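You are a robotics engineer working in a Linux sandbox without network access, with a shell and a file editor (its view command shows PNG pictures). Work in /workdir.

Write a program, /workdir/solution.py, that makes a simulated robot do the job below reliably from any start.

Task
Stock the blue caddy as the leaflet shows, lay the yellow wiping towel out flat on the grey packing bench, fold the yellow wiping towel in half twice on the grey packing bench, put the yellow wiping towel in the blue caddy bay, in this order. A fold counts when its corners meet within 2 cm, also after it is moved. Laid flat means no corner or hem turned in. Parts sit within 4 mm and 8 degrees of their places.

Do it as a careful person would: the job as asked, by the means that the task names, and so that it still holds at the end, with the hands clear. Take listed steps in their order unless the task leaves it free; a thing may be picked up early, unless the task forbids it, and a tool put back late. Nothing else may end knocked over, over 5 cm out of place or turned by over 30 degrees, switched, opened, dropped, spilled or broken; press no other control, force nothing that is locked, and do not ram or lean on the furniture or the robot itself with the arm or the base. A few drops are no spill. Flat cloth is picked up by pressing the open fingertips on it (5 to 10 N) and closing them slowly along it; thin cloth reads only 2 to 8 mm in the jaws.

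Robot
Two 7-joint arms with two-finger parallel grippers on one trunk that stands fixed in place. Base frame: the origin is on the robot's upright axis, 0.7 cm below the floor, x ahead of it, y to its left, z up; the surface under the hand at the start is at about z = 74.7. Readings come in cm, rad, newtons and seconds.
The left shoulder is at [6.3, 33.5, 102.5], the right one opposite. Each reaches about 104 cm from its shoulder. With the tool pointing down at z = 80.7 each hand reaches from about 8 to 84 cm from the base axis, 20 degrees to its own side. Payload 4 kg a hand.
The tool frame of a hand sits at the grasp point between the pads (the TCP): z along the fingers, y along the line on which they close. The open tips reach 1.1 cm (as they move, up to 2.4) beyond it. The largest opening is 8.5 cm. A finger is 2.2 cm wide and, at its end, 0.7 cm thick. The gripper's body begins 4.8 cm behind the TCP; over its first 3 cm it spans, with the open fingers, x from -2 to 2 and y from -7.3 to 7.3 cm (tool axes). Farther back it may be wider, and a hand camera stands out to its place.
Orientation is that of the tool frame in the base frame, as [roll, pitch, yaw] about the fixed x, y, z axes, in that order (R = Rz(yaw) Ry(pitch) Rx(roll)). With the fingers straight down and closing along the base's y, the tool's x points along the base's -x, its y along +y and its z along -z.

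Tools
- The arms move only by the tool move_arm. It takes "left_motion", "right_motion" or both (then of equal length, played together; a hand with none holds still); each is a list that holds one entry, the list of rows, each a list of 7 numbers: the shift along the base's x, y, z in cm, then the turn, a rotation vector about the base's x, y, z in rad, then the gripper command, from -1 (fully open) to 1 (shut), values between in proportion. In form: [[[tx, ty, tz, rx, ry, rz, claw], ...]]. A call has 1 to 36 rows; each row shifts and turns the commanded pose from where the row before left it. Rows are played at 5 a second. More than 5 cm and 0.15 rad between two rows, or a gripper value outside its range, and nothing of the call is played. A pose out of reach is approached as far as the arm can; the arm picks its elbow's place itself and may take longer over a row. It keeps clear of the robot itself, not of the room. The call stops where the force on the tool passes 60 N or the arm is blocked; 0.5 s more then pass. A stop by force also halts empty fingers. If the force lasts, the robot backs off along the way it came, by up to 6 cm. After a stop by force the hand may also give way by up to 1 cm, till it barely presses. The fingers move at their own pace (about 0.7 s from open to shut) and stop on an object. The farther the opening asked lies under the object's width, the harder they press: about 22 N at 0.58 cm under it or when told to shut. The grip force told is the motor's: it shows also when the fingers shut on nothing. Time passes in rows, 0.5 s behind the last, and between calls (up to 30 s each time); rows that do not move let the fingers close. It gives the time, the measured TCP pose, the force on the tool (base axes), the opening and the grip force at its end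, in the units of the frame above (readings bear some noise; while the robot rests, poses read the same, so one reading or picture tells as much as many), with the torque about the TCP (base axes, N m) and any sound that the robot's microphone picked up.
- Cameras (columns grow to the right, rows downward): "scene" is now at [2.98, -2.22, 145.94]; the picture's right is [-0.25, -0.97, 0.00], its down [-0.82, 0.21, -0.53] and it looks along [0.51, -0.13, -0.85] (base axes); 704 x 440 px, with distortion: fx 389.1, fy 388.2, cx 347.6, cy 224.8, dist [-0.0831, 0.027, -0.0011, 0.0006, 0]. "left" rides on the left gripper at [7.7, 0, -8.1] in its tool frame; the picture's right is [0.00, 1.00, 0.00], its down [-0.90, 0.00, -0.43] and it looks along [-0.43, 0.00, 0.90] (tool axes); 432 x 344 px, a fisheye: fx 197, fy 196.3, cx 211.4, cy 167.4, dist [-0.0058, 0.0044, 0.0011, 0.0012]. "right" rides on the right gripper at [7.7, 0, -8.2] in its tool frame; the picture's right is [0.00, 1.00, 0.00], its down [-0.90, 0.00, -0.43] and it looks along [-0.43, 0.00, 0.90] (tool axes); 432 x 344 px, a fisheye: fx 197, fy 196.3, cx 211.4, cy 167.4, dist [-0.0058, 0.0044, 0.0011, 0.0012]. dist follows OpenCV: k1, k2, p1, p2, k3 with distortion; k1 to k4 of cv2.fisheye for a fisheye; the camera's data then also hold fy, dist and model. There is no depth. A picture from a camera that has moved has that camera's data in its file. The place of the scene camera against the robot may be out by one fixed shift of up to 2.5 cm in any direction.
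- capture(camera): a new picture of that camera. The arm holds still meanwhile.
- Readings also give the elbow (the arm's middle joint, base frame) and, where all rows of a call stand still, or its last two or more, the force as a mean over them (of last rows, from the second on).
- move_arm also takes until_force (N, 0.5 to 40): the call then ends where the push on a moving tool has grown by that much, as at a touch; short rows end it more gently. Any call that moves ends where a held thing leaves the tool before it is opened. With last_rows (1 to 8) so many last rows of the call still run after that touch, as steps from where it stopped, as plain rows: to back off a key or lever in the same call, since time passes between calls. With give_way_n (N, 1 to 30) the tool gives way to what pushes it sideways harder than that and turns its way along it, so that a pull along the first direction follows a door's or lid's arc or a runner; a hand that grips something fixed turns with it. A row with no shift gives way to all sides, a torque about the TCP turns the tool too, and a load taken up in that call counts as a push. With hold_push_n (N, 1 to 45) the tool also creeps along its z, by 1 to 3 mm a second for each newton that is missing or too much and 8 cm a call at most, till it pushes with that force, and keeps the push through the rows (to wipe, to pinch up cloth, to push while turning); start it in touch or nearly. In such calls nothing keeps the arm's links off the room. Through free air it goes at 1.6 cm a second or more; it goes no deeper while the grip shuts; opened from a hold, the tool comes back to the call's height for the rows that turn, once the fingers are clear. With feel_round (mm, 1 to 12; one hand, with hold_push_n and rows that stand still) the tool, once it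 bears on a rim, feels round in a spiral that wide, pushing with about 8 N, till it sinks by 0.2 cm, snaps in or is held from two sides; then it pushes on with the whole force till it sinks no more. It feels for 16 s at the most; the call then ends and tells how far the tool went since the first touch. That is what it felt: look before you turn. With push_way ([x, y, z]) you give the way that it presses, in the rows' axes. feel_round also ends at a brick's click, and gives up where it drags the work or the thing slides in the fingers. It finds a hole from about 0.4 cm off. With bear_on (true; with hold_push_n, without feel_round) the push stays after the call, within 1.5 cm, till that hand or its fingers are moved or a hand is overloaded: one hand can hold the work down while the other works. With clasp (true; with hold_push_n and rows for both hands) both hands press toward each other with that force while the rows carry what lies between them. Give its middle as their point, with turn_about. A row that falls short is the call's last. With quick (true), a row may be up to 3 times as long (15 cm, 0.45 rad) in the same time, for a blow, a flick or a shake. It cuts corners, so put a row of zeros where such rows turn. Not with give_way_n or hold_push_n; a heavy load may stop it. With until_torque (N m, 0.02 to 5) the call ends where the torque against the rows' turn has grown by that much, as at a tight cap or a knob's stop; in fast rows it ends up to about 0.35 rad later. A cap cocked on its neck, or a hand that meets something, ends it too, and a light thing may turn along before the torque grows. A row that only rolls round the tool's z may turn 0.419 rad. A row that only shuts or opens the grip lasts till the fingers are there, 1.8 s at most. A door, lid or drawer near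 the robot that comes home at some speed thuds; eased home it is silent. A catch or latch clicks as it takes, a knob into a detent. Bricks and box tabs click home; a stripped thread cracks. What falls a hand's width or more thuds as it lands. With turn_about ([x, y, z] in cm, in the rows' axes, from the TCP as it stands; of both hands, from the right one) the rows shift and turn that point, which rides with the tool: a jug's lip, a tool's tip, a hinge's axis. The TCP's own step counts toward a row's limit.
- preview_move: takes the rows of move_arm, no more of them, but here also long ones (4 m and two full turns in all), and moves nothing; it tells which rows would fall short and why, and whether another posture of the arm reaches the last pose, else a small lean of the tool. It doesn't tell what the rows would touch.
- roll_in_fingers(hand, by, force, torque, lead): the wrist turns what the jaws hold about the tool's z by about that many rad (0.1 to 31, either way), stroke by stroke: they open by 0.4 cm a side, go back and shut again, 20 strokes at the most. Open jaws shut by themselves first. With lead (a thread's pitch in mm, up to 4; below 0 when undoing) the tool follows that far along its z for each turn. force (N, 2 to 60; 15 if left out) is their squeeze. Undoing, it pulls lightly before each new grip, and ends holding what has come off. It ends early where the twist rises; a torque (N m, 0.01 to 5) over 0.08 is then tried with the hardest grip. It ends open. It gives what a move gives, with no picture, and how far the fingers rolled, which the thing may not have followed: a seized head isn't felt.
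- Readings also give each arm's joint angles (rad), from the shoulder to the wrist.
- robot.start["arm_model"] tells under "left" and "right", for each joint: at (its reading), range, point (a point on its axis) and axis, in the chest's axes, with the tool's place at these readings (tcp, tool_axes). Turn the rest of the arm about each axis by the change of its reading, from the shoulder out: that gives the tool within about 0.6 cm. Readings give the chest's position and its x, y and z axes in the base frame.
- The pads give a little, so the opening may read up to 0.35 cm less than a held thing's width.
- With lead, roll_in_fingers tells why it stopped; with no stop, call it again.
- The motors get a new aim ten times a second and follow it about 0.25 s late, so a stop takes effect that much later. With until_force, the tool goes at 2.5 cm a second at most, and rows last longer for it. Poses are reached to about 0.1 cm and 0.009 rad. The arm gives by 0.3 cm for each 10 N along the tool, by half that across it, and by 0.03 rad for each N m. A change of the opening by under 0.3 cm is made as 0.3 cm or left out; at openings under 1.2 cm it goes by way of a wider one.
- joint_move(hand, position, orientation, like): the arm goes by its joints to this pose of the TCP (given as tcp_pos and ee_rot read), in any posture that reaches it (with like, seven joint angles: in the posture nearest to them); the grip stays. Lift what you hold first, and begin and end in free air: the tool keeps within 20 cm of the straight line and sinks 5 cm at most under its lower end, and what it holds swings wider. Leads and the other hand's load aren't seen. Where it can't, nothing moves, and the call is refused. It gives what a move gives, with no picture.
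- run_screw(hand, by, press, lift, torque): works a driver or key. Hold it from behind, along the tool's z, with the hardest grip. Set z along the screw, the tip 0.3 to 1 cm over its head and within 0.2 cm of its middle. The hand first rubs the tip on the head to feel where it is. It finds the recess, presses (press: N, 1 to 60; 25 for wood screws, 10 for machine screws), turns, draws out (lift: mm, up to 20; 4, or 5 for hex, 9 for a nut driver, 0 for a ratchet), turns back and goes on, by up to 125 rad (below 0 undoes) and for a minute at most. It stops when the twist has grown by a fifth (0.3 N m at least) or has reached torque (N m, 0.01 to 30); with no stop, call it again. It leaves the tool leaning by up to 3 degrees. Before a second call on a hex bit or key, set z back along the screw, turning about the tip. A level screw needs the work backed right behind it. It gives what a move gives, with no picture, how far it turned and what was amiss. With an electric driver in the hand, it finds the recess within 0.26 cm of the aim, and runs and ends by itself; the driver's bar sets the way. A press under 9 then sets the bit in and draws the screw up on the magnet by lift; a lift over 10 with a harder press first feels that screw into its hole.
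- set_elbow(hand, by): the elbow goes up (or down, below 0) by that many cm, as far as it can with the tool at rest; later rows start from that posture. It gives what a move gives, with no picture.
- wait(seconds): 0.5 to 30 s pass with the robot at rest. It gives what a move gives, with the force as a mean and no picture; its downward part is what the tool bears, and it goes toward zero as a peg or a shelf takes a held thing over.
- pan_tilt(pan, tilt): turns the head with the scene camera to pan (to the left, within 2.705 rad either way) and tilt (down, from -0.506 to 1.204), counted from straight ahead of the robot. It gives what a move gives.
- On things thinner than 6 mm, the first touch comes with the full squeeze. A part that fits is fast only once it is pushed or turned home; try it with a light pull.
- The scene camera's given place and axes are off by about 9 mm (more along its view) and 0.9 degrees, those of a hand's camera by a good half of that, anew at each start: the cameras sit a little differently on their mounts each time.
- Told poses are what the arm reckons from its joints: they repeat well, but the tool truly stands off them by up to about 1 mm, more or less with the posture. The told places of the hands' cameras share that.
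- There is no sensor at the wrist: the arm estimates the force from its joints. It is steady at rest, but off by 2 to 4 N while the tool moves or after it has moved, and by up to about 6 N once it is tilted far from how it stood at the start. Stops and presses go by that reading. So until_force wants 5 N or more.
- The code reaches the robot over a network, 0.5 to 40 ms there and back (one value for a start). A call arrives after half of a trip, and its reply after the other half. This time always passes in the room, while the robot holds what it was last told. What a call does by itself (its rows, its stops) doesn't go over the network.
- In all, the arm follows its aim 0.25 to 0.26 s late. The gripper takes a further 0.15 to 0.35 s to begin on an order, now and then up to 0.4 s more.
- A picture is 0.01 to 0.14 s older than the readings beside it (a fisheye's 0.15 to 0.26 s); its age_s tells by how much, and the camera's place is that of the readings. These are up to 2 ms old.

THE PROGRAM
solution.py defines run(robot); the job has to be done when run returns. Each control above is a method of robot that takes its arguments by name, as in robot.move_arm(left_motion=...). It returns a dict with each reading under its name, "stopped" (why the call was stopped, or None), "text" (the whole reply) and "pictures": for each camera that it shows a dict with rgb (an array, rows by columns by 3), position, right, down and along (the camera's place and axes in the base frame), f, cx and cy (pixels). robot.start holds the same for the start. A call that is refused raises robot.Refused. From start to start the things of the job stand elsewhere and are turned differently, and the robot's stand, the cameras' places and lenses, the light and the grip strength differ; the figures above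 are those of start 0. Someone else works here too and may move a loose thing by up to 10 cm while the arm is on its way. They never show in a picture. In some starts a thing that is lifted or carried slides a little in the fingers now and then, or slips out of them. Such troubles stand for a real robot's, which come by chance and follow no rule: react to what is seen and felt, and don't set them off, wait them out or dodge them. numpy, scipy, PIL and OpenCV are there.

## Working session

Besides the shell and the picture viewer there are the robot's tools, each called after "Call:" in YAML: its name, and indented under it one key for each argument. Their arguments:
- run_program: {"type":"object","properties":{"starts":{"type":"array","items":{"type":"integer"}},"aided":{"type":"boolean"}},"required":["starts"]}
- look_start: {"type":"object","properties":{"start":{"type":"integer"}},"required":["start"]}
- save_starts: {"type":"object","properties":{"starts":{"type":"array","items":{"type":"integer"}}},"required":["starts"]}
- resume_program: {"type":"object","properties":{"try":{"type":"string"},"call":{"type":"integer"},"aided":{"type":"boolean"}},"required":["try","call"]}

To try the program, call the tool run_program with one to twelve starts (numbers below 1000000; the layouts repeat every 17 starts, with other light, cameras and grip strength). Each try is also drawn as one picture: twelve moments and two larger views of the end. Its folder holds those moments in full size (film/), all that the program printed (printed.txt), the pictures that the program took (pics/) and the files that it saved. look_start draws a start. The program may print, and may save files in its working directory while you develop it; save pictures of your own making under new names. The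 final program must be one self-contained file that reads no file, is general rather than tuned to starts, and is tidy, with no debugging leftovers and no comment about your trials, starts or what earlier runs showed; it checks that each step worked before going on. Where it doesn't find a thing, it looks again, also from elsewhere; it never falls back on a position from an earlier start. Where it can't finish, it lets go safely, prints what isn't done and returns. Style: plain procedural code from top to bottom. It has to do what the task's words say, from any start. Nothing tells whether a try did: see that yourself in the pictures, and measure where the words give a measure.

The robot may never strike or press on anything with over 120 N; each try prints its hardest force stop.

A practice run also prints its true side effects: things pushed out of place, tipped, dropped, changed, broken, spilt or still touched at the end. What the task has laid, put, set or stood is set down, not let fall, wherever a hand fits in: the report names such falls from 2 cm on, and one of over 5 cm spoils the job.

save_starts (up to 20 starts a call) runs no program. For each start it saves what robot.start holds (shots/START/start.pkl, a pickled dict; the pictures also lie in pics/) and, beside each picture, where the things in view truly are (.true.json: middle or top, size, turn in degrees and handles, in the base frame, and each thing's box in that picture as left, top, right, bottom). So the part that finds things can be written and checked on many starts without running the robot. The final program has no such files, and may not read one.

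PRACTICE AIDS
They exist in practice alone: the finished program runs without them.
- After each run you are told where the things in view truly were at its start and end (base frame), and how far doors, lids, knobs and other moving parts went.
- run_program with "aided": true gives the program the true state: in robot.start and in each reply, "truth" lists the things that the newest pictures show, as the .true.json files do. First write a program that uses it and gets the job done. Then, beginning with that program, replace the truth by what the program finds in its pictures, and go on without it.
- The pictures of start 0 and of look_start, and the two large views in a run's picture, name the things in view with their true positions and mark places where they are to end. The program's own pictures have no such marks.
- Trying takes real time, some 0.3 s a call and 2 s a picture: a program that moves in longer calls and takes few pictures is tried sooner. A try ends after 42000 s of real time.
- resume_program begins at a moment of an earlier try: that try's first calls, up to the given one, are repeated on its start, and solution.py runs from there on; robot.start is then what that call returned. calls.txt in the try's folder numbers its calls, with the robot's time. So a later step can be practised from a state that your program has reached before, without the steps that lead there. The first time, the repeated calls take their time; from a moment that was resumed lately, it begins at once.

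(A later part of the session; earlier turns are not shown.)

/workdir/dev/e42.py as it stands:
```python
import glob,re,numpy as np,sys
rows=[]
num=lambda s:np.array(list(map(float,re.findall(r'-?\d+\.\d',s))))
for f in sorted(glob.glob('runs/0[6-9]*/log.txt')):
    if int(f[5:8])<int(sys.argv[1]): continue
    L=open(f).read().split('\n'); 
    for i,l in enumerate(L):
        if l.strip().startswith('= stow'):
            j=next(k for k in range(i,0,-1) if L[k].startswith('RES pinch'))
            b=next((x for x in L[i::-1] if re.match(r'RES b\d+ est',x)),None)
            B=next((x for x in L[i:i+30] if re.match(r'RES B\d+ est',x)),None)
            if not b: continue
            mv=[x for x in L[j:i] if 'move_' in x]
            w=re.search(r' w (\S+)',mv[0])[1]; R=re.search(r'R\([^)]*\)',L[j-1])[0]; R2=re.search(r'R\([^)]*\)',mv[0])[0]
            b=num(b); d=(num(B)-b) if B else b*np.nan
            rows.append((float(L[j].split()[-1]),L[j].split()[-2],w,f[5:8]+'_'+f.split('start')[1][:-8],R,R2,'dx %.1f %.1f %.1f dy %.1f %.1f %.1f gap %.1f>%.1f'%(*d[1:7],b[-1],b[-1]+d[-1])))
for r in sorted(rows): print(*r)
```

Call:
run_program:
  starts: [81,115,166,169,170,171,172,173,174,175,176,177]
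  aided: true

```text
start 81: the program ran to its end; ended at 75 s after 46 calls; force stops 0; side effects: none; picture: runs/072_start81/film.png
truly, at the start (base frame, cm): soda wash bottle middle [96.1, -5.8, 80.5], turned -30.0 degrees; top-up water bottle middle [108.2, -8.5, 81.5], turned 10.0 degrees; terminal grease tub middle [87.0, 13.5, 78.0], turned -123.0 degrees; bulb hydrometer middle [82.8, 7.2, 82.5], turned -123.0 degrees; spare fuse tube middle [80.3, 17.9, 78.6], turned -123.0 degrees; plus post adapter middle [65.5, 21.2, 77.2], turned 120.0 degrees; minus post adapter middle [72.0, 28.2, 77.2], turned 151.0 degrees; terminal brush middle [69.5, 16.0, 79.6], turned -123.0 degrees; yellow wiping towel middle [56.3, -27.7, 76.7], its own corners [[52.8, -29.9, 75.1], [48.5, -21.1, 75.1], [58.1, -18.6, 77.0], [57.3, -42.6, 75.1]], 30% lying open; grey packing bench top [66.0, -47.4, 74.8], turned -123.0 degrees; blue caddy bay top [65.6, -2.7, 75.3], turned -123.0 degrees; blue work t-shirt middle [38.9, -55.1, 78.9], its own corners (two of the hem, then the upper outer ends) [[50.0, -46.2, 74.9], [40.4, -56.2, 74.9], [37.3, -43.8, 75.0], [49.3, -53.6, 74.9]], the middle of its top edge [30.5, -66.3, 75.7], 13% lying open
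truly, at the end (base frame, cm): soda wash bottle middle [96.1, -5.8, 80.5], turned -30.0 degrees; top-up water bottle middle [108.2, -8.5, 81.5], turned 10.0 degrees; terminal grease tub middle [87.0, 13.5, 78.0], turned -123.0 degrees; bulb hydrometer middle [82.8, 7.2, 82.5], turned -123.0 degrees; spare fuse tube middle [80.3, 17.9, 78.6], turned -123.0 degrees; plus post adapter middle [65.5, 21.2, 77.2], turned 120.0 degrees; minus post adapter middle [72.0, 28.2, 77.2], turned 151.0 degrees; terminal brush middle [69.5, 16.0, 79.6], turned -123.0 degrees; yellow wiping towel middle [56.3, -27.7, 76.7], its own corners [[52.8, -29.9, 75.1], [48.5, -21.1, 75.1], [58.1, -18.6, 77.0], [57.3, -42.6, 75.1]], 30% lying open; grey packing bench top [66.0, -47.4, 74.8], turned -123.0 degrees; blue caddy bay top [65.6, -2.7, 75.3], turned -123.0 degrees; blue call-out caddy middle [70.2, -5.7, 76.6], turned -123.0 degrees; supplies stand middle [81.6, 12.5, 75.7], turned -123.0 degrees; blue work t-shirt middle [38.9, -55.1, 78.9], its own corners (two of the hem, then the upper outer ends) [[50.0, -46.2, 74.9], [40.4, -56.2, 74.9], [37.3, -43.8, 75.0], [49.3, -53.6, 74.9]], the middle of its top edge [30.5, -66.3, 75.7], 13% lying open; call-out leaflet middle [116.3, -25.3, 88.0], turned -123.0 degrees
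Stopped, as the caddy cannot be measured.  Not done: stocking the hydrometer, stocking the water bottle, stocking the grease tub, stocking the soda bottle, stocking the minus adapter, stocking the plus adapter, stocking the fuse tube, stocking the brush, folding and stowing the towel.

start 115: the program ran to its end; ended at 1735 s after 696 calls; force stops 0; side effects: none; picture: runs/072_start115/film.png
truly, at the start (base frame, cm): soda wash bottle middle [96.1, -5.8, 79.8], turned -30.0 degrees; top-up water bottle middle [108.2, -8.5, 80.8], turned 10.0 degrees; terminal grease tub middle [87.0, 13.5, 77.2], turned -123.0 degrees; bulb hydrometer middle [82.8, 7.2, 81.7], turned -123.0 degrees; spare fuse tube middle [80.3, 17.9, 77.9], turned -123.0 degrees; plus post adapter middle [65.5, 21.2, 76.4], turned 120.0 degrees; minus post adapter middle [72.0, 28.2, 76.4], turned 151.0 degrees; terminal brush middle [69.5, 16.0, 78.8], turned -123.0 degrees; yellow wiping towel middle [56.3, -27.7, 75.9], its own corners [[52.8, -29.9, 74.3], [48.5, -21.1, 74.3], [58.1, -18.6, 76.3], [57.3, -42.6, 74.3]], 30% lying open; grey packing bench top [66.0, -47.4, 74.0], turned -123.0 degrees; blue caddy bay top [65.6, -2.7, 74.5], turned -123.0 degrees; blue work t-shirt middle [38.9, -55.1, 78.1], its own corners (two of the hem, then the upper outer ends) [[50.0, -46.2, 74.2], [40.4, -56.2, 74.1], [37.3, -43.8, 74.3], [49.3, -53.6, 74.1]], the middle of its top edge [30.5, -66.3, 74.9], 13% lying open; supplies stand middle [81.6, 12.5, 75.0], turned -123.0 degrees; blue call-out caddy middle [70.2, -5.7, 75.8], turned -123.0 degrees
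truly, at the end (base frame, cm): soda wash bottle middle [79.8, -15.1, 80.3], turned -28.0 degrees; top-up water bottle middle [85.3, -6.5, 81.3], turned 7.0 degrees; terminal grease tub middle [76.7, -19.4, 77.2], turned -145.0 degrees; bulb hydrometer middle [82.3, -11.1, 81.7], turned -124.0 degrees; spare fuse tube middle [72.2, -16.5, 77.9], turned -135.0 degrees; plus post adapter middle [80.8, -3.3, 76.9], turned 120.0 degrees; minus post adapter middle [77.9, -7.5, 76.9], turned 120.0 degrees; terminal brush middle [75.0, -12.0, 78.8], turned -124.0 degrees; yellow wiping towel middle [65.1, -1.2, 75.7], its own corners [[65.2, -13.1, 76.1], [65.2, -12.2, 76.7], [65.4, -11.8, 74.8], [65.1, -12.6, 75.4]], 26% lying open; grey packing bench top [66.0, -47.4, 74.0], turned -123.0 degrees; blue caddy bay top [65.6, -2.5, 74.5], turned -124.0 degrees; supplies stand middle [81.6, 12.5, 75.0], turned -123.0 degrees; blue call-out caddy middle [70.2, -5.5, 75.8], turned -124.0 degrees; blue work t-shirt middle [38.9, -55.1, 78.1], its own corners (two of the hem, then the upper outer ends) [[49.9, -46.0, 74.3], [40.4, -56.2, 74.1], [37.3, -43.8, 74.3], [49.3, -53.6, 74.1]], the middle of its top edge [30.5, -66.3, 74.9], 13% lying open
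towel: it does not lie evenly folded in the bay; beginning anew
The caddy is stocked, and the towel lies folded in its bay.

start 166: the program ran to its end; ended at 2319 s after 900 calls; force stops 0; side effects: wiping towel is still touched; picture: runs/072_start166/film.png
truly, at the start (base frame, cm): soda wash bottle middle [96.1, -5.8, 80.4], turned -30.0 degrees; top-up water bottle middle [108.2, -8.5, 81.4], turned 10.0 degrees; terminal grease tub middle [87.0, 13.5, 77.9], turned -123.0 degrees; bulb hydrometer middle [82.8, 7.2, 82.4], turned -123.0 degrees; spare fuse tube middle [80.3, 17.9, 78.5], turned -123.0 degrees; plus post adapter middle [65.5, 21.2, 77.1], turned 120.0 degrees; minus post adapter middle [72.0, 28.2, 77.1], turned 151.0 degrees; terminal brush middle [69.5, 16.0, 79.5], turned -123.0 degrees; yellow wiping towel middle [56.3, -27.7, 76.6], its own corners [[52.8, -29.9, 75.0], [48.5, -21.1, 75.0], [58.1, -18.6, 76.9], [57.3, -42.6, 75.0]], 30% lying open; grey packing bench top [66.0, -47.4, 74.7], turned -123.0 degrees; blue caddy bay top [65.6, -2.7, 75.2], turned -123.0 degrees; blue work t-shirt middle [38.9, -55.1, 78.8], its own corners (two of the hem, then the upper outer ends) [[50.0, -46.2, 74.8], [40.4, -56.2, 74.8], [37.3, -43.8, 74.9], [49.3, -53.6, 74.8]], the middle of its top edge [30.5, -66.3, 75.6], 13% lying open; blue call-out caddy middle [70.2, -5.7, 76.5], turned -123.0 degrees
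truly, at the end (base frame, cm): soda wash bottle middle [79.7, -15.0, 80.9], turned -31.0 degrees; top-up water bottle middle [85.2, -6.6, 81.9], turned 11.0 degrees; terminal grease tub middle [76.6, -19.5, 77.9], turned -136.0 degrees; bulb hydrometer middle [82.4, -11.1, 82.4], turned -123.0 degrees; spare fuse tube middle [72.1, -16.0, 78.7], turned -135.0 degrees; plus post adapter middle [80.8, -3.5, 77.6], turned 120.0 degrees; minus post adapter middle [78.0, -7.7, 77.6], turned 120.0 degrees; terminal brush middle [75.0, -12.0, 79.5], turned -124.0 degrees; yellow wiping towel middle [41.4, -25.8, 75.9], its own corners [[47.3, -19.2, 79.4], [47.9, -7.5, 75.0], [56.4, -35.9, 75.3], [29.8, -42.6, 75.7]], 51% lying open; grey packing bench top [66.0, -47.4, 74.7], turned -123.0 degrees; blue caddy bay top [65.7, -2.6, 75.2], turned -123.0 degrees; blue work t-shirt middle [38.7, -54.8, 78.6], its own corners (two of the hem, then the upper outer ends) [[49.3, -45.7, 74.8], [40.4, -56.2, 74.8], [37.0, -43.6, 74.8], [49.3, -53.6, 74.8]], the middle of its top edge [30.5, -66.3, 75.6], 13% lying open; blue call-out caddy middle [70.2, -5.6, 76.5], turned -123.0 degrees
towel: the towel cannot be reached there; looking again
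towel: it does not lie evenly folded in the bay; beginning anew
towel: its second fold is not even; beginning anew
towel: the towel cannot be reached there; looking again
CRASH RuntimeError('dev limit')

start 169: the program ran to its end; ended at 879 s after 401 calls; force stops 0; side effects: none; picture: runs/072_start169/film.png
truly, at the start (base frame, cm): soda wash bottle middle [81.4, 35.7, 78.9], turned -110.0 degrees; top-up water bottle middle [61.7, 39.7, 80.4], turned -89.0 degrees; terminal grease tub middle [53.6, 47.2, 76.3], turned -89.0 degrees; bulb hydrometer middle [53.7, 39.6, 80.8], turned -89.0 degrees; spare fuse tube middle [31.7, 38.8, 76.5], turned 103.0 degrees; plus post adapter middle [45.7, 39.5, 76.0], turned -89.0 degrees; minus post adapter middle [35.4, 51.6, 75.5], turned 9.0 degrees; terminal brush middle [62.2, 46.8, 77.9], turned 139.0 degrees; yellow wiping towel middle [51.3, -4.2, 75.0], its own corners [[49.7, -8.0, 73.4], [41.2, -3.1, 73.4], [47.7, 4.4, 75.4], [60.5, -15.9, 73.4]], 30% lying open; grey packing bench top [70.4, -15.1, 73.1], turned -89.0 degrees; blue caddy bay top [45.0, 21.8, 73.6], turned -89.0 degrees; supplies stand middle [49.7, 43.3, 74.1], turned -89.0 degrees; blue call-out caddy middle [50.5, 21.8, 74.9], turned -89.0 degrees
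truly, at the end (base frame, cm): soda wash bottle middle [63.7, 19.3, 79.4], turned -66.0 degrees; top-up water bottle middle [63.5, 29.5, 80.4], turned -88.0 degrees; terminal grease tub middle [63.8, 14.0, 76.3], turned -89.0 degrees; bulb hydrometer middle [63.6, 24.3, 80.8], turned -90.0 degrees; spare fuse tube middle [58.2, 14.0, 77.0], turned 102.0 degrees; plus post adapter middle [58.0, 29.6, 76.0], turned -90.0 degrees; minus post adapter middle [58.0, 24.5, 76.0], turned -36.0 degrees; terminal brush middle [58.0, 19.2, 77.9], turned 139.0 degrees; yellow wiping towel middle [44.2, 22.9, 74.8], its own corners [[50.7, 14.1, 73.9], [51.6, 13.9, 74.5], [51.2, 13.7, 75.1], [51.1, 14.9, 75.6]], 27% lying open; grey packing bench top [70.4, -15.1, 73.1], turned -89.0 degrees; blue caddy bay top [45.0, 21.8, 73.6], turned -89.0 degrees; blue work t-shirt middle [52.3, -36.6, 77.2], its own corners (two of the hem, then the upper outer ends) [[56.3, -23.0, 73.3], [54.2, -36.6, 73.3], [44.6, -28.1, 73.3], [60.1, -29.6, 73.2]], the middle of its top edge [51.7, -50.6, 74.0], 13% lying open; supplies stand middle [49.7, 43.3, 74.1], turned -89.0 degrees; blue call-out caddy middle [50.5, 21.8, 74.9], turned -89.0 degrees
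The caddy is stocked, and the towel lies folded in its bay.

start 170: the program ran to its end; ended at 1479 s after 628 calls; force stops 0; side effects: none; picture: runs/072_start170/film.png
truly, at the start (base frame, cm): soda wash bottle middle [64.7, 42.7, 81.0], turned -95.0 degrees; top-up water bottle middle [63.9, 35.1, 82.0], turned -95.0 degrees; terminal grease tub middle [56.7, 43.4, 78.0], turned -95.0 degrees; bulb hydrometer middle [34.7, 41.7, 82.0], turned 45.0 degrees; spare fuse tube middle [71.1, 35.2, 78.1], turned 46.0 degrees; plus post adapter middle [72.3, 40.0, 77.2], turned 159.0 degrees; minus post adapter middle [34.4, 47.9, 77.2], turned 95.0 degrees; terminal brush middle [77.8, 42.0, 79.1], turned -149.0 degrees; yellow wiping towel middle [48.9, -7.4, 76.7], its own corners [[46.9, -11.0, 75.1], [39.0, -5.2, 75.1], [46.3, 1.5, 77.0], [56.8, -20.0, 75.1]], 30% lying open; grey packing bench top [66.8, -20.2, 74.8], turned -95.0 degrees; blue caddy bay top [45.4, 19.1, 75.3], turned -95.0 degrees; blue call-out caddy middle [50.9, 18.6, 76.6], turned -95.0 degrees; supplies stand middle [52.4, 40.0, 75.7], turned -95.0 degrees; blue work t-shirt middle [46.6, -39.7, 78.9], its own corners (two of the hem, then the upper outer ends) [[52.2, -26.7, 75.0], [48.4, -39.9, 74.9], [39.7, -30.5, 75.1], [55.0, -33.5, 74.9]], the middle of its top edge [44.4, -53.5, 75.7], 13% lying open
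truly, at the end (base frame, cm): soda wash bottle middle [63.8, 14.8, 81.0], turned -94.0 degrees; top-up water bottle middle [64.6, 24.8, 82.0], turned -95.0 degrees; terminal grease tub middle [63.2, 9.4, 78.0], turned -106.0 degrees; bulb hydrometer middle [64.2, 19.5, 82.5], turned 45.0 degrees; spare fuse tube middle [57.8, 10.1, 78.6], turned 46.0 degrees; plus post adapter middle [59.0, 25.4, 77.7], turned 113.0 degrees; minus post adapter middle [58.7, 20.5, 77.7], turned 36.0 degrees; terminal brush middle [58.2, 15.2, 79.6], turned -149.0 degrees; yellow wiping towel middle [44.6, 20.4, 76.5], its own corners [[51.5, 11.5, 76.1], [51.8, 11.4, 77.7], [51.7, 12.7, 78.1], [51.1, 12.0, 75.6]], 26% lying open; grey packing bench top [66.8, -20.2, 74.8], turned -95.0 degrees; blue caddy bay top [45.4, 19.1, 75.3], turned -95.0 degrees; blue work t-shirt middle [45.5, -39.2, 78.4], its own corners (two of the hem, then the upper outer ends) [[50.1, -26.0, 75.0], [48.1, -40.0, 75.0], [39.4, -30.5, 75.0], [55.0, -33.6, 74.9]], the middle of its top edge [44.4, -53.5, 75.7], 13% lying open; supplies stand middle [52.4, 40.0, 75.7], turned -95.0 degrees; blue call-out caddy middle [50.9, 18.6, 76.6], turned -95.0 degrees
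towel: its second fold is not even; beginning anew
The caddy is stocked, and the towel lies folded in its bay.

start 171: the program ran to its end; ended at 606 s after 320 calls; force stops 1, the hardest at 109 N; side effects: none; picture: runs/072_start171/film.png
truly, at the start (base frame, cm): soda wash bottle middle [75.7, 31.9, 79.4], turned -1.0 degrees; top-up water bottle middle [59.7, 31.7, 80.9], turned -95.0 degrees; terminal grease tub middle [68.9, 35.6, 76.3], turned -80.0 degrees; bulb hydrometer middle [51.7, 32.3, 81.3], turned -95.0 degrees; spare fuse tube middle [31.2, 40.6, 77.0], turned 42.0 degrees; plus post adapter middle [43.8, 33.0, 76.5], turned -95.0 degrees; minus post adapter middle [59.3, 39.2, 76.5], turned 116.0 degrees; terminal brush middle [28.6, 31.9, 77.9], turned 28.0 degrees; yellow wiping towel middle [45.1, -10.9, 75.5], its own corners [[43.1, -14.6, 73.9], [35.1, -8.9, 73.9], [42.4, -2.1, 75.9], [53.1, -23.5, 73.9]], 30% lying open; grey packing bench top [63.1, -23.7, 73.6], turned -95.0 degrees; blue caddy bay top [41.3, 15.4, 74.1], turned -95.0 degrees; supplies stand middle [48.1, 36.5, 74.6], turned -95.0 degrees; blue call-out caddy middle [46.8, 15.0, 75.4], turned -95.0 degrees; blue work t-shirt middle [43.0, -43.3, 77.7], its own corners (two of the hem, then the upper outer ends) [[48.5, -30.2, 73.8], [44.8, -43.5, 73.7], [36.1, -34.2, 73.9], [51.4, -37.1, 73.7]], the middle of its top edge [41.0, -57.2, 74.5], 13% lying open
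truly, at the end (base frame, cm): soda wash bottle middle [59.7, 11.2, 79.9], turned 14.0 degrees; top-up water bottle middle [60.6, 21.5, 80.9], turned -95.0 degrees; terminal grease tub middle [59.3, 6.1, 76.8], turned -80.0 degrees; bulb hydrometer middle [60.0, 16.1, 81.3], turned -95.0 degrees; spare fuse tube middle [53.6, 6.6, 77.5], turned 46.0 degrees; plus post adapter middle [55.0, 22.0, 76.5], turned -95.0 degrees; minus post adapter middle [54.5, 16.9, 76.5], turned 116.0 degrees; terminal brush middle [48.7, 9.6, 75.6], turned -6.0 degrees; yellow wiping towel middle [45.1, -10.9, 75.5], its own corners [[43.1, -14.6, 73.9], [35.1, -8.9, 73.9], [42.4, -2.1, 75.9], [53.1, -23.5, 73.9]], 30% lying open; grey packing bench top [63.1, -23.7, 73.6], turned -95.0 degrees; blue caddy bay top [41.3, 15.4, 74.1], turned -95.0 degrees; blue work t-shirt middle [43.0, -43.3, 77.7], its own corners (two of the hem, then the upper outer ends) [[48.5, -30.2, 73.8], [44.8, -43.5, 73.7], [36.1, -34.2, 73.9], [51.4, -37.1, 73.7]], the middle of its top edge [41.0, -57.2, 74.5], 13% lying open; supplies stand middle [48.1, 36.5, 74.6], turned -95.0 degrees; blue call-out caddy middle [46.8, 15.0, 75.4], turned -95.0 degrees
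fuse tube: the fingers lost their hold; looking again
brush: a hand fell short; looking again
brush: the brush cannot be reached or has no room round it; looking again
brush: the brush cannot be reached or has no room round it; looking again
brush: the brush cannot be reached or has no room round it; looking again
Stopped, as the brush cannot be reached or has no room round it.  Not done: stocking the brush, folding and stowing the towel.

start 172: the program ran to its end; ended at 1138 s after 522 calls; force stops 0; side effects: none; picture: runs/072_start172/film.png
truly, at the start (base frame, cm): soda wash bottle middle [63.8, 44.8, 79.6], turned -100.0 degrees; top-up water bottle middle [83.6, 45.8, 80.1], turned -147.0 degrees; terminal grease tub middle [56.0, 52.6, 76.5], turned -88.0 degrees; bulb hydrometer middle [82.7, 53.9, 80.5], turned -138.0 degrees; spare fuse tube middle [34.0, 48.8, 76.7], turned 151.0 degrees; plus post adapter middle [48.2, 44.7, 76.2], turned -88.0 degrees; minus post adapter middle [33.1, 55.6, 75.7], turned 107.0 degrees; terminal brush middle [40.2, 44.5, 78.1], turned -88.0 degrees; yellow wiping towel middle [54.6, 1.2, 75.2], its own corners [[53.0, -2.7, 73.6], [44.5, 2.1, 73.6], [50.9, 9.7, 75.6], [64.0, -10.4, 73.6]], 30% lying open; grey packing bench top [73.9, -9.3, 73.3], turned -88.0 degrees; blue caddy bay top [47.8, 27.0, 73.8], turned -88.0 degrees; supplies stand middle [52.1, 48.6, 74.3], turned -88.0 degrees; blue call-out caddy middle [53.3, 27.2, 75.1], turned -88.0 degrees
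truly, at the end (base frame, cm): soda wash bottle middle [66.5, 24.9, 79.6], turned -86.0 degrees; top-up water bottle middle [66.2, 35.3, 80.6], turned 168.0 degrees; terminal grease tub middle [66.8, 19.6, 76.5], turned -85.0 degrees; bulb hydrometer middle [66.3, 29.7, 81.0], turned -138.0 degrees; spare fuse tube middle [61.1, 19.4, 77.2], turned 151.0 degrees; plus post adapter middle [60.7, 35.1, 76.2], turned -88.0 degrees; minus post adapter middle [60.8, 30.0, 76.2], turned 47.0 degrees; terminal brush middle [60.9, 24.7, 78.1], turned -122.0 degrees; yellow wiping towel middle [48.1, 28.1, 75.1], its own corners [[55.3, 21.4, 74.1], [56.1, 21.0, 74.6], [56.9, 19.8, 75.0], [56.7, 21.1, 75.8]], 27% lying open; grey packing bench top [73.9, -9.3, 73.3], turned -88.0 degrees; blue caddy bay top [47.8, 27.0, 73.8], turned -88.0 degrees; supplies stand middle [52.1, 48.6, 74.3], turned -88.0 degrees; blue call-out caddy middle [53.3, 27.2, 75.1], turned -88.0 degrees; blue work t-shirt middle [56.2, -31.2, 77.4], its own corners (two of the hem, then the upper outer ends) [[59.7, -17.6, 73.5], [58.0, -31.2, 73.4], [48.3, -22.9, 73.6], [63.8, -24.0, 73.4]], the middle of its top edge [55.8, -45.2, 74.2], 13% lying open
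brush: the fingers did not get the brush; looking again
The caddy is stocked, and the towel lies folded in its bay.

start 173: the program ran to its end; ended at 956 s after 429 calls; force stops 0; side effects: none; picture: runs/072_start173/film.png
truly, at the start (base frame, cm): soda wash bottle middle [68.1, 30.7, 80.0], turned -103.0 degrees; top-up water bottle middle [66.4, 23.3, 81.0], turned -103.0 degrees; terminal grease tub middle [60.3, 32.5, 77.0], turned -103.0 degrees; bulb hydrometer middle [84.1, 19.1, 81.0], turned -19.0 degrees; spare fuse tube middle [52.4, 34.2, 77.6], turned -103.0 degrees; plus post adapter middle [38.4, 35.1, 76.2], turned 122.0 degrees; minus post adapter middle [66.2, 36.5, 76.2], turned -153.0 degrees; terminal brush middle [43.0, 28.6, 78.6], turned -103.0 degrees; yellow wiping towel middle [46.0, -16.9, 75.7], its own corners [[43.5, -20.2, 74.1], [36.4, -13.5, 74.1], [44.5, -7.8, 76.0], [52.2, -30.5, 74.1]], 30% lying open; grey packing bench top [62.1, -32.0, 73.8], turned -103.0 degrees; blue caddy bay top [45.9, 9.8, 74.3], turned -103.0 degrees; blue call-out caddy middle [51.3, 8.6, 75.6], turned -103.0 degrees; supplies stand middle [55.5, 29.6, 74.7], turned -103.0 degrees; blue work t-shirt middle [39.5, -48.7, 77.9], its own corners (two of the hem, then the upper outer ends) [[46.7, -36.5, 74.0], [41.2, -49.1, 73.9], [33.9, -38.7, 74.1], [48.7, -43.7, 73.9]], the middle of its top edge [35.6, -62.1, 74.7], 13% lying open
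truly, at the end (base frame, cm): soda wash bottle middle [63.7, 3.7, 80.0], turned -102.0 degrees; top-up water bottle middle [65.8, 13.7, 81.0], turned -102.0 degrees; terminal grease tub middle [62.7, -1.4, 77.0], turned -142.0 degrees; bulb hydrometer middle [64.6, 8.5, 81.5], turned -19.0 degrees; spare fuse tube middle [57.0, -0.1, 77.6], turned -102.0 degrees; plus post adapter middle [60.4, 15.0, 76.7], turned 122.0 degrees; minus post adapter middle [59.4, 10.0, 76.7], turned 163.0 degrees; terminal brush middle [58.2, 5.0, 78.6], turned -102.0 degrees; yellow wiping towel middle [45.7, 10.9, 75.5], its own corners [[50.4, 1.4, 74.6], [50.5, 0.5, 75.2], [51.1, 0.4, 75.8], [50.9, 2.0, 77.8]], 26% lying open; grey packing bench top [62.1, -32.0, 73.8], turned -103.0 degrees; blue caddy bay top [46.0, 10.3, 74.3], turned -102.0 degrees; supplies stand middle [55.5, 29.6, 74.7], turned -103.0 degrees; blue call-out caddy middle [51.3, 9.1, 75.6], turned -102.0 degrees; blue work t-shirt middle [39.5, -48.7, 77.9], its own corners (two of the hem, then the upper outer ends) [[46.5, -36.4, 74.0], [41.2, -49.1, 73.9], [33.9, -38.7, 74.1], [48.7, -43.7, 73.9]], the middle of its top edge [35.6, -62.1, 74.7], 13% lying open
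The caddy is stocked, and the towel lies folded in its bay.

start 174: the program ran to its end; ended at 936 s after 423 calls; force stops 0; side effects: none; picture: runs/072_start174/film.png
truly, at the start (base frame, cm): soda wash bottle middle [62.4, 48.5, 80.7], turned -87.0 degrees; top-up water bottle middle [62.8, 40.9, 81.7], turned -87.0 degrees; terminal grease tub middle [54.4, 48.0, 77.7], turned -87.0 degrees; bulb hydrometer middle [54.8, 40.4, 82.2], turned -87.0 degrees; spare fuse tube middle [46.4, 47.6, 78.3], turned -87.0 degrees; plus post adapter middle [73.7, 35.5, 76.9], turned 34.0 degrees; minus post adapter middle [31.5, 40.0, 76.9], turned 2.0 degrees; terminal brush middle [38.8, 39.5, 79.3], turned -87.0 degrees; yellow wiping towel middle [54.7, -3.1, 76.4], its own corners [[53.2, -7.1, 74.7], [44.5, -2.6, 74.7], [50.6, 5.2, 76.7], [64.5, -14.3, 74.7]], 30% lying open; grey packing bench top [74.4, -12.9, 74.5], turned -86.0 degrees; blue caddy bay top [46.8, 22.4, 75.0], turned -86.0 degrees; supplies stand middle [50.6, 44.0, 75.4], turned -87.0 degrees; blue call-out caddy middle [52.3, 22.8, 76.3], turned -86.0 degrees; blue work t-shirt middle [57.6, -35.5, 78.6], its own corners (two of the hem, then the upper outer ends) [[61.0, -21.6, 74.6], [59.5, -35.4, 74.6], [49.4, -27.5, 74.7], [65.0, -28.0, 74.6]], the middle of its top edge [57.8, -49.4, 75.4], 13% lying open
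truly, at the end (base frame, cm): soda wash bottle middle [65.6, 21.0, 80.7], turned -87.0 degrees; top-up water bottle middle [64.8, 31.3, 81.7], turned -87.0 degrees; terminal grease tub middle [66.1, 15.8, 77.7], turned -96.0 degrees; bulb hydrometer middle [65.3, 26.0, 82.2], turned -87.0 degrees; spare fuse tube middle [60.5, 15.3, 78.3], turned -87.0 degrees; plus post adapter middle [59.3, 30.9, 77.4], turned 34.0 degrees; minus post adapter middle [59.6, 26.0, 77.4], turned -103.0 degrees; terminal brush middle [59.9, 20.6, 79.3], turned -87.0 degrees; yellow wiping towel middle [45.7, 23.3, 76.1], its own corners [[52.7, 14.8, 75.2], [53.1, 14.5, 75.8], [53.0, 14.4, 76.4], [52.5, 15.6, 77.8]], 26% lying open; grey packing bench top [74.4, -12.9, 74.5], turned -86.0 degrees; blue caddy bay top [46.8, 22.4, 75.0], turned -86.0 degrees; supplies stand middle [50.6, 44.0, 75.4], turned -87.0 degrees; blue work t-shirt middle [57.6, -35.5, 78.6], its own corners (two of the hem, then the upper outer ends) [[60.7, -21.6, 74.6], [59.5, -35.4, 74.6], [49.3, -27.5, 74.6], [65.0, -28.0, 74.6]], the middle of its top edge [57.8, -49.4, 75.4], 13% lying open; blue call-out caddy middle [52.3, 22.8, 76.3], turned -86.0 degrees
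The caddy is stocked, and the towel lies folded in its bay.

start 175: the program ran to its end; ended at 875 s after 378 calls; force stops 0; side effects: none; picture: runs/072_start175/film.png
truly, at the start (base frame, cm): soda wash bottle middle [75.1, 48.1, 80.5], turned -31.0 degrees; top-up water bottle middle [63.2, 50.7, 82.0], turned -77.0 degrees; terminal grease tub middle [53.7, 56.3, 78.0], turned -77.0 degrees; bulb hydrometer middle [70.4, 63.5, 82.0], turned 100.0 degrees; spare fuse tube middle [34.7, 43.6, 78.1], turned -173.0 degrees; plus post adapter middle [47.6, 47.1, 77.7], turned -77.0 degrees; minus post adapter middle [38.1, 52.7, 77.7], turned -77.0 degrees; terminal brush middle [32.7, 51.7, 79.1], turned -46.0 degrees; yellow wiping towel middle [62.3, 5.6, 76.7], its own corners [[61.5, 1.5, 75.0], [52.2, 4.5, 75.0], [57.0, 13.2, 77.0], [73.8, -3.9, 75.0]], 30% lying open; grey packing bench top [83.3, -1.0, 74.8], turned -77.0 degrees; blue caddy bay top [50.6, 29.6, 75.3], turned -77.0 degrees; supplies stand middle [50.6, 51.7, 75.7], turned -77.0 degrees; blue call-out caddy middle [55.9, 30.8, 76.6], turned -77.0 degrees
truly, at the end (base frame, cm): soda wash bottle middle [69.5, 31.1, 81.0], turned 29.0 degrees; top-up water bottle middle [67.1, 41.1, 82.0], turned -76.0 degrees; terminal grease tub middle [70.6, 26.0, 78.0], turned -88.0 degrees; bulb hydrometer middle [68.2, 36.0, 82.5], turned 101.0 degrees; spare fuse tube middle [65.2, 25.0, 78.6], turned -176.0 degrees; plus post adapter middle [61.7, 39.9, 77.7], turned -77.0 degrees; minus post adapter middle [62.8, 35.0, 77.7], turned -167.0 degrees; terminal brush middle [64.0, 30.0, 79.6], turned -46.0 degrees; yellow wiping towel middle [49.1, 30.8,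 76.5], its own corners [[57.7, 23.6, 75.5], [58.1, 23.3, 76.1], [57.6, 22.9, 76.7], [56.3, 25.5, 79.1]], 26% lying open; grey packing bench top [83.3, -1.0, 74.8], turned -77.0 degrees; blue caddy bay top [50.6, 29.6, 75.3], turned -77.0 degrees; supplies stand middle [50.6, 51.7, 75.7], turned -77.0 degrees; blue call-out caddy middle [55.9, 30.8, 76.6], turned -77.0 degrees; blue work t-shirt middle [70.2, -25.9, 78.9], its own corners (two of the hem, then the upper outer ends) [[70.9, -11.6, 74.9], [72.0, -25.5, 74.9], [60.8, -19.2, 74.9], [76.3, -17.3, 74.9]], the middle of its top edge [72.5, -39.6, 75.7], 13% lying open
The caddy is stocked, and the towel lies folded in its bay.

start 176: the program ran to its end; ended at 999 s after 456 calls; force stops 0; side effects: none; picture: runs/072_start176/film.png
truly, at the start (base frame, cm): soda wash bottle middle [54.9, 60.2, 80.4], turned -82.0 degrees; top-up water bottle middle [56.0, 52.7, 81.4], turned -82.0 degrees; terminal grease tub middle [73.5, 63.9, 76.8], turned -81.0 degrees; bulb hydrometer middle [47.4, 60.3, 81.8], turned -15.0 degrees; spare fuse tube middle [69.9, 46.6, 77.5], turned -4.0 degrees; plus post adapter middle [40.1, 50.4, 77.0], turned -82.0 degrees; minus post adapter middle [25.4, 52.8, 76.5], turned 109.0 degrees; terminal brush middle [26.8, 45.8, 78.4], turned 154.0 degrees; yellow wiping towel middle [51.2, 7.9, 76.0], its own corners [[50.0, 3.8, 74.4], [41.0, 7.7, 74.4], [46.6, 15.9, 76.3], [61.8, -2.6, 74.4]], 30% lying open; grey packing bench top [71.6, -0.5, 74.1], turned -82.0 degrees; blue caddy bay top [41.7, 32.8, 74.6], turned -82.0 degrees; supplies stand middle [43.5, 54.7, 75.1], turned -82.0 degrees; blue call-out caddy middle [47.0, 33.5, 75.9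], turned -82.0 degrees; blue work t-shirt middle [56.3, -24.2, 78.2], its own corners (two of the hem, then the upper outer ends) [[58.8, -10.2, 74.3], [58.1, -24.0, 74.2], [47.6, -16.8, 74.4], [63.1, -16.2, 74.2]], the middle of its top edge [57.4, -38.1, 75.0], 13% lying open
truly, at the end (base frame, cm): soda wash bottle middle [60.4, 32.6, 80.4], turned -82.0 degrees; top-up water bottle middle [59.1, 42.8, 81.4], turned -82.0 degrees; terminal grease tub middle [61.2, 27.4, 77.3], turned -85.0 degrees; bulb hydrometer middle [59.8, 37.6, 81.8], turned -15.0 degrees; spare fuse tube middle [55.7, 26.8, 78.0], turned -4.0 degrees; plus post adapter middle [53.4, 42.1, 77.0], turned -82.0 degrees; minus post adapter middle [54.2, 37.2, 77.0], turned 34.0 degrees; terminal brush middle [54.8, 31.9, 78.9], turned 154.0 degrees; yellow wiping towel middle [40.8, 33.8, 75.8], its own corners [[48.3, 26.0, 74.9], [48.7, 25.7, 75.5], [48.7, 25.5, 76.1], [48.4, 25.9, 76.6]], 26% lying open; grey packing bench top [71.6, -0.5, 74.1], turned -82.0 degrees; blue caddy bay top [41.7, 32.7, 74.6], turned -82.0 degrees; supplies stand middle [43.5, 54.7, 75.1], turned -82.0 degrees; blue call-out caddy middle [47.1, 33.5, 75.9], turned -82.0 degrees; blue work t-shirt middle [56.3, -24.2, 78.2], its own corners (two of the hem, then the upper outer ends) [[56.8, -9.9, 74.3], [58.1, -24.0, 74.2], [47.6, -16.8, 74.4], [63.1, -16.2, 74.2]], the middle of its top edge [57.4, -38.1, 75.0], 13% lying open
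The caddy is stocked, and the towel lies folded in its bay.

start 177: the program ran to its end; ended at 1916 s after 801 calls; force stops 0; side effects: none; picture: runs/072_start177/film.png
truly, at the start (base frame, cm): soda wash bottle middle [60.0, 38.9, 81.1], turned -93.0 degrees; top-up water bottle middle [59.6, 31.3, 82.1], turned -93.0 degrees; terminal grease tub middle [76.1, 28.0, 77.6], turned -142.0 degrees; bulb hydrometer middle [52.5, 40.4, 82.6], turned -109.0 degrees; spare fuse tube middle [30.1, 39.0, 78.2], turned 70.0 degrees; plus post adapter middle [48.0, 44.7, 77.3], turned 176.0 degrees; minus post adapter middle [37.6, 44.8, 77.3], turned 48.0 degrees; terminal brush middle [35.6, 32.7, 79.7], turned -93.0 degrees; yellow wiping towel middle [46.1, -11.7, 76.8], its own corners [[44.2, -15.4, 75.1], [36.1, -9.9, 75.1], [43.2, -2.9, 77.1], [54.5, -24.0, 75.1]], 30% lying open; grey packing bench top [64.5, -23.9, 74.9], turned -93.0 degrees; blue caddy bay top [41.7, 14.6, 75.4], turned -93.0 degrees; blue call-out caddy middle [47.1, 14.3, 76.7], turned -93.0 degrees; supplies stand middle [47.8, 35.8, 75.8], turned -93.0 degrees; blue work t-shirt middle [44.9, -44.1, 79.0], its own corners (two of the hem, then the upper outer ends) [[50.0, -30.8, 75.0], [46.7, -44.3, 75.0], [37.8, -35.1, 75.1], [53.1, -37.6, 75.0]], the middle of its top edge [43.3, -58.0, 75.8], 13% lying open
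truly, at the end (base frame, cm): soda wash bottle middle [60.2, 10.9, 81.1], turned -92.0 degrees; top-up water bottle middle [60.7, 21.1, 82.1], turned -93.0 degrees; terminal grease tub middle [59.9, 5.6, 78.1], turned -145.0 degrees; bulb hydrometer middle [60.4, 15.8, 82.6], turned -109.0 degrees; spare fuse tube middle [54.3, 6.0, 78.7], turned 70.0 degrees; plus post adapter middle [55.1, 21.5, 77.8], turned 116.0 degrees; minus post adapter middle [54.9, 16.5, 77.8], turned -13.0 degrees; terminal brush middle [54.5, 11.2, 79.7], turned -104.0 degrees; yellow wiping towel middle [40.9, 16.5, 76.6], its own corners [[47.7, 7.1, 77.1], [47.4, 7.5, 76.2], [46.8, 7.8, 75.7], [47.4, 7.7, 77.8]], 25% lying open; grey packing bench top [64.5, -23.9, 74.9], turned -93.0 degrees; blue caddy bay top [41.7, 14.6, 75.4], turned -93.0 degrees; blue work t-shirt middle [44.8, -44.0, 78.9], its own corners (two of the hem, then the upper outer ends) [[48.6, -29.8, 75.0], [46.7, -44.3, 75.0], [37.7, -35.1, 75.0], [53.1, -37.6, 75.0]], the middle of its top edge [43.3, -58.0, 75.8], 13% lying open; supplies stand middle [47.8, 35.8, 75.8], turned -93.0 degrees; blue call-out caddy middle [47.1, 14.3, 76.7], turned -93.0 degrees
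grease tub: the grease tub is not where it was; looking again
grease tub: the fingers lost their hold; looking again
brush: the fingers lost their hold; looking again
towel: its second fold is not even; beginning anew
The caddy is stocked, and the towel lies folded in its bay.
```

```bash
cd /workdir
for s in 115 166 169 170 172 173 174 175 176 177; do echo == $s; grep -E "^(RES [bBf]|CLOSE)" runs/072_start$s/log.txt | awk '/^CLOSE/{l=$4;next}{sub("RES ",""); print $0, l; l=""}'; done; python3 dev/e42.py 72
```

```text
== 115
f1 far (0.6 0.3) near (0.7 0.7) 
b92 est1.5 x(0.6 1.8 0.2) y(0.3 0.5 -0.1) z(2.0) GAP 1.9 1.37
B96 est2.1 x(0.9 1.6 -0.1) y(0.5 0.5 -0.1) z(2.7) GAP 1.8 1.85
B99 est2.2 x(1.0 1.8 0.5) y(0.5 0.5 0.2) z(2.8) GAP 1.9 1.29
f1 far (0.6 0.9) near (0.7 0.9) 
b115 est2.2 x(0.6 1.3 -0.4) y(0.9 1.5 0.1) z(2.1) GAP 2.2 1.64
b118 est2.1 x(0.7 1.4 -0.2) y(0.7 1.3 -0.0) z(2.1) GAP 2.1 1.58
b121 est1.9 x(0.8 1.6 -0.2) y(0.6 1.0 0.1) z(2.1) GAP 2.0 1.44
b124 est1.8 x(0.8 1.7 -0.1) y(0.5 0.9 0.1) z(2.1) GAP 1.9 1.47
B128 est1.7 x(0.8 0.9 -0.6) y(0.3 0.7 0.2) z(2.7) GAP 1.6 1.57
B131 est1.4 x(0.8 1.1 -0.2) y(0.3 0.7 0.2) z(2.7) GAP 1.4 1.32
B134 est0.9 x(0.8 1.2 0.4) y(0.2 0.5 0.1) z(2.7) GAP 1.3 0.73
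== 166
f1 far (1.0 0.5) near (0.8 1.4) 
b104 est1.9 x(1.0 1.8 0.0) y(0.5 0.7 0.0) z(2.1) GAP 1.9 1.77
b107 est1.6 x(1.0 1.9 0.3) y(0.5 0.7 0.2) z(2.0) GAP 2.1 1.59
B111 est6.1 x(0.3 0.5 -1.5) y(0.8 1.2 1.0) z(2.5) GAP 2.1 1.98
f1 far (0.5 1.2) near (0.6 0.9) 
b131 est2.4 x(0.5 5.9 3.8) y(1.2 -4.9 -6.6) z(1.0) GAP 8.4 0.99
== 169
f1 far (0.1 1.2) near (0.1 0.5) 
b89 est1.5 x(0.0 0.3 -1.0) y(1.3 1.1 1.1) z(2.0) GAP 1.5 1.49
B93 est1.7 x(0.3 0.5 -1.1) y(0.9 0.5 0.4) z(2.5) GAP 1.6 1.61
B96 est1.3 x(0.2 0.4 -0.8) y(0.9 0.5 0.4) z(2.5) GAP 1.2 1.21
== 170
f1 far (0.3 0.5) near (0.4 0.4) 
b89 est4.9 x(0.4 0.9 -6.9) y(0.4 0.6 -0.3) z(3.5) GAP 7.8 4.79
b92 est3.3 x(0.3 0.8 -2.0) y(0.5 0.7 1.6) z(1.8) GAP 3.0 2.69
b95 est2.3 x(0.4 1.0 -0.9) y(0.4 0.6 1.3) z(1.8) GAP 2.0 1.95
b98 est2.4 x(0.5 1.0 -0.9) y(0.5 0.6 1.5) z(1.8) GAP 2.1 1.95
b101 est2.5 x(0.5 1.1 -0.9) y(0.4 0.6 1.5) z(1.8) GAP 2.2 1.93
f1 far (1.0 0.3) near (0.7 1.0) 
b121 est1.7 x(0.9 0.6 -0.8) y(0.4 0.7 0.1) z(3.4) GAP 1.7 1.64
B125 est1.9 x(0.5 0.3 -1.7) y(0.4 0.8 0.7) z(3.7) GAP 2.1 1.90
B128 est1.2 x(0.5 0.5 -0.8) y(0.4 0.8 0.5) z(3.3) GAP 1.3 1.20
== 172
f1 far (0.4 0.6) near (0.3 0.5) 
b127 est1.1 x(0.3 0.9 -0.1) y(0.7 1.6 1.4) z(2.1) GAP 1.8 1.10
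B131 est1.6 x(0.5 1.8 0.1) y(0.7 1.4 1.4) z(2.5) GAP 2.3 1.65
B134 est1.3 x(0.4 1.7 0.3) y(0.8 1.5 1.4) z(2.5) GAP 2.3 1.29
== 173
f1 far (0.6 0.4) near (0.5 0.5) 
b89 est1.6 x(0.5 0.7 -1.2) y(0.4 1.2 0.6) z(3.5) GAP 1.9 1.50
B93 est1.9 x(0.9 0.8 -1.3) y(0.3 0.8 0.3) z(4.0) GAP 2.2 1.90
B96 est1.7 x(1.0 0.8 -1.0) y(0.3 0.8 0.4) z(3.9) GAP 2.0 1.70
B99 est1.4 x(0.9 0.8 -0.7) y(0.3 0.9 0.4) z(4.0) GAP 1.6 1.35
== 174
f1 far (0.3 0.6) near (0.3 0.6) 
b89 est2.7 x(0.5 0.7 -1.0) y(0.7 0.8 0.1) z(3.6) GAP 1.8 2.59
b92 est1.7 x(0.5 0.7 -0.7) y(0.7 0.8 0.4) z(3.1) GAP 1.4 1.65
B96 est1.7 x(0.4 0.4 -1.4) y(0.4 0.3 0.0) z(3.6) GAP 1.9 1.70
B99 est1.2 x(0.3 0.4 -0.8) y(0.4 0.3 -0.1) z(3.5) GAP 1.3 1.05
== 175
f1 far (0.3 0.5) near (0.5 0.8) 
b91 est0.7 x(0.4 0.9 -1.6) y(0.6 0.3 -1.0) z(4.0) GAP 2.8 0.00
B95 est0.7 x(0.4 0.7 -2.2) y(0.3 -0.3 -0.9) z(4.5) GAP 2.9 0.00
== 176
f1 far (0.3 0.6) near (0.3 0.3) 
b94 est1.7 x(0.3 1.0 -0.4) y(0.6 0.9 0.7) z(2.1) GAP 1.5 1.70
B98 est1.8 x(0.3 0.5 -1.3) y(0.3 0.3 0.4) z(2.6) GAP 1.7 1.81
B101 est1.9 x(0.3 0.5 -1.3) y(0.4 0.3 0.6) z(2.6) GAP 1.8 1.85
B104 est0.6 x(0.4 0.6 0.1) y(0.4 0.3 0.1) z(2.6) GAP 0.6 0.45
== 177
f1 far (0.8 1.0) near (0.6 0.6) 
b127 est2.7 x(0.7 1.2 -1.4) y(1.1 1.2 0.0) z(3.9) GAP 2.9 2.67
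b130 est2.3 x(0.7 1.3 -0.8) y(1.1 1.1 0.6) z(3.6) GAP 2.2 2.31
b133 est2.1 x(0.9 1.5 -0.7) y(1.1 1.0 0.6) z(3.6) GAP 2.2 2.12
b136 est1.9 x(1.1 1.6 -0.6) y(0.8 0.5 0.8) z(3.6) GAP 2.2 1.86
b139 est2.9 x(1.2 1.7 -0.6) y(0.8 0.4 1.6) z(3.6) GAP 2.6 2.12
f1 far (0.4 0.6) near (0.5 0.5) 
b162 est2.2 x(0.3 1.0 -1.0) y(0.6 1.0 0.1) z(3.1) GAP 2.1 2.20
b165 est1.6 x(0.4 1.2 -0.2) y(0.6 0.9 0.4) z(2.6) GAP 1.5 1.56
B169 est1.6 x(0.2 0.6 -1.0) y(0.6 0.9 0.4) z(3.0) GAP 1.6 1.50
B172 est1.6 x(0.2 0.6 -1.0) y(0.6 0.9 0.4) z(3.0) GAP 1.6 1.60
B175 est0.7 x(0.3 0.7 0.1) y(0.6 0.9 0.6) z(3.0) GAP 1.1 0.70
0.92 l 0.80 072_115 R(-90,17,13) R(-143,14,2) dx 0.3 -0.2 -0.3 dy 0.2 0.0 0.0 gap 1.9>1.8
0.92 l 0.85 072_172 R(-262,-0,-13) R(39,0,0) dx 0.2 0.9 0.2 dy 0.0 -0.2 0.0 gap 1.8>2.3
0.93 l 0.87 072_177 R(90,-0,-13) R(47,0,-0) dx -0.2 -0.6 -0.8 dy 0.0 0.0 0.0 gap 1.5>1.6
0.99 l 0.93 072_175 R(-262,-0,-13) R(39,0,0) dx 0.0 -0.2 -0.6 dy -0.3 -0.6 0.1 gap 2.8>2.9
1.0 l 0.88 072_170 R(-263,-0,-13) R(45,-0,0) dx -0.4 -0.3 -0.9 dy 0.0 0.1 0.6 gap 1.7>2.1
1.0 r 0.88 072_115 R(-107,-0,13) R(-124,1,-0) dx 0.0 -0.8 -0.5 dy -0.2 -0.2 0.1 gap 1.9>1.6
1.04 l 0.92 072_174 R(-268,-0,-13) R(37,0,-0) dx -0.1 -0.3 -0.7 dy -0.3 -0.5 -0.4 gap 1.4>1.9
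1.05 l 0.91 072_166 R(-83,16,13) R(-142,14,2) dx -0.7 -1.4 -1.8 dy 0.3 0.5 0.8 gap 2.1>2.1
1.08 l 0.96 072_173 R(-270,-0,-13) R(37,0,-0) dx 0.4 0.1 -0.1 dy -0.1 -0.4 -0.3 gap 1.9>2.2
1.13 l 1.01 072_176 R(-90,0,13) R(-137,-0,-0) dx 0.0 -0.5 -0.9 dy -0.3 -0.6 -0.3 gap 1.5>1.7
1.16 l 1.05 072_169 R(-267,-0,-13) R(38,-0,-0) dx 0.3 0.2 -0.1 dy -0.4 -0.6 -0.7 gap 1.5>1.6
```

```bash
cd /workdir && grep -v " pic " runs/072_start171/log.txt | grep -B14 -A6 "109 N" | cut -c1-200 | head -30; echo; grep -v " pic " runs/072_start81/log.txt | grep -v "^ *#" | cut -c1-160 | head
```

```text
#235 move_ t407 l [-19.54 15.15 8.09] R(-240,8,0) F [0 0 2] w 4.28 q3 0.04 ey 12.90 {until_force:10}
#236 move_ t408 l [-19.5 15.22 8.09] R(-240,8,-0) F [-1 0 2] w 4.28 q3 0.04 ey 12.89 
#237 move_ t410 l [-19.51 15.22 8.1 ] R(-240,8,-0) F [-1 0 2] w 2.66 q3 0.04 ey 12.89 
#238 move_ t411 l [-19.44 15.25 10.07] R(-240,8,-0) F [0 1 0] w 2.66 q3 0.02 ey 13.47 
= pick_up brush -> None [0.3s]
#239 move_ t417 l [ 7.33 -2.82 13.54] R(45,8,0) F [-1 0 0] w 2.56 q3 -0.33 ey 9.61 
= caddy True [ 0.04 -0.01 -0. ]
#242 move_ t418 l [ 8.02 -3.06 13.12] R(45,9,-0) F [ 3 4 31] w 2.63 q3 -0.33 ey 9.24 
!! TROUBLE in insert a hand fell short
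!! TROUBLE in transfer a hand fell short
PRINT brush: a hand fell short; looking again
#243 move_ t420 l [ 8.05 -3.05 13.11] R(45,9,-0) F [ 2 3 30] w 2.63 q3 -0.33 ey 9.24 
PLAN brush None true ([ 6.48 -2.21 7.86] 16 -36.00) hold ([0.52 0. 7.21] [-0.14 -0. -0.99] 2.70) to ([-3.96 -2.01 0.5 ] [0. 0. 1.]) R(45,9,-0) R(45,8,0) 1s
#244 move_ t423 l [ 3.02 -2.81 10.38] R(45,7,1) F [1 0 1] w 2.66 q3 -0.30 ey 8.84 
!! NOTE 244 stopped in row 7 (left hand): the force on the tool passed its limit at 109 N (the readings are from after the stop); the commanded pose is now the measured one
!! TROUBLE in transfer a move was stopped: stopped in row 7 (left hand): the force on the tool passed its limit at 109 N (the readings are from after the stop); the commanded pose is now the measured 
#245 move_ t424 l [ 2.93 -2.81 10.38] R(45,8,1) F [-1 1 2] w 2.66 q3 -0.30 ey 8.74 {until_force:6}
#246 move_ t425 l [ 2.93 -2.82 10.38] R(45,8,1) F [0 1 1] w 3.67 q3 -0.30 ey 8.74 
#247 move_ t427 l [ 2.99 -2.82 13.37] R(45,8,1) F [-1 1 2] w 3.67 q3 -0.33 ey 9.52 
#248 move_ t428 l [ 2.95 -2.87 21.02] R(45,8,1) F [0 0 2] w 3.67 q3 -0.37 ey 10.96 
#249 move_ t429 l [ 2.95 -2.88 21.02] R(45,8,1) F [0 0 2] w 8.53 q3 -0.37 ey 10.96 
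>> survey (brush) at call 249

= measure_frame -> False [2.6s]
= measure_frame -> False [1.6s]
= measure_frame -> False [1.6s]
PRINT Stopped, as the caddy cannot be measured. Not done: stocking the hydrometer, stocking the water bottle, stocking the grease tub, stocking the soda bottle,
```

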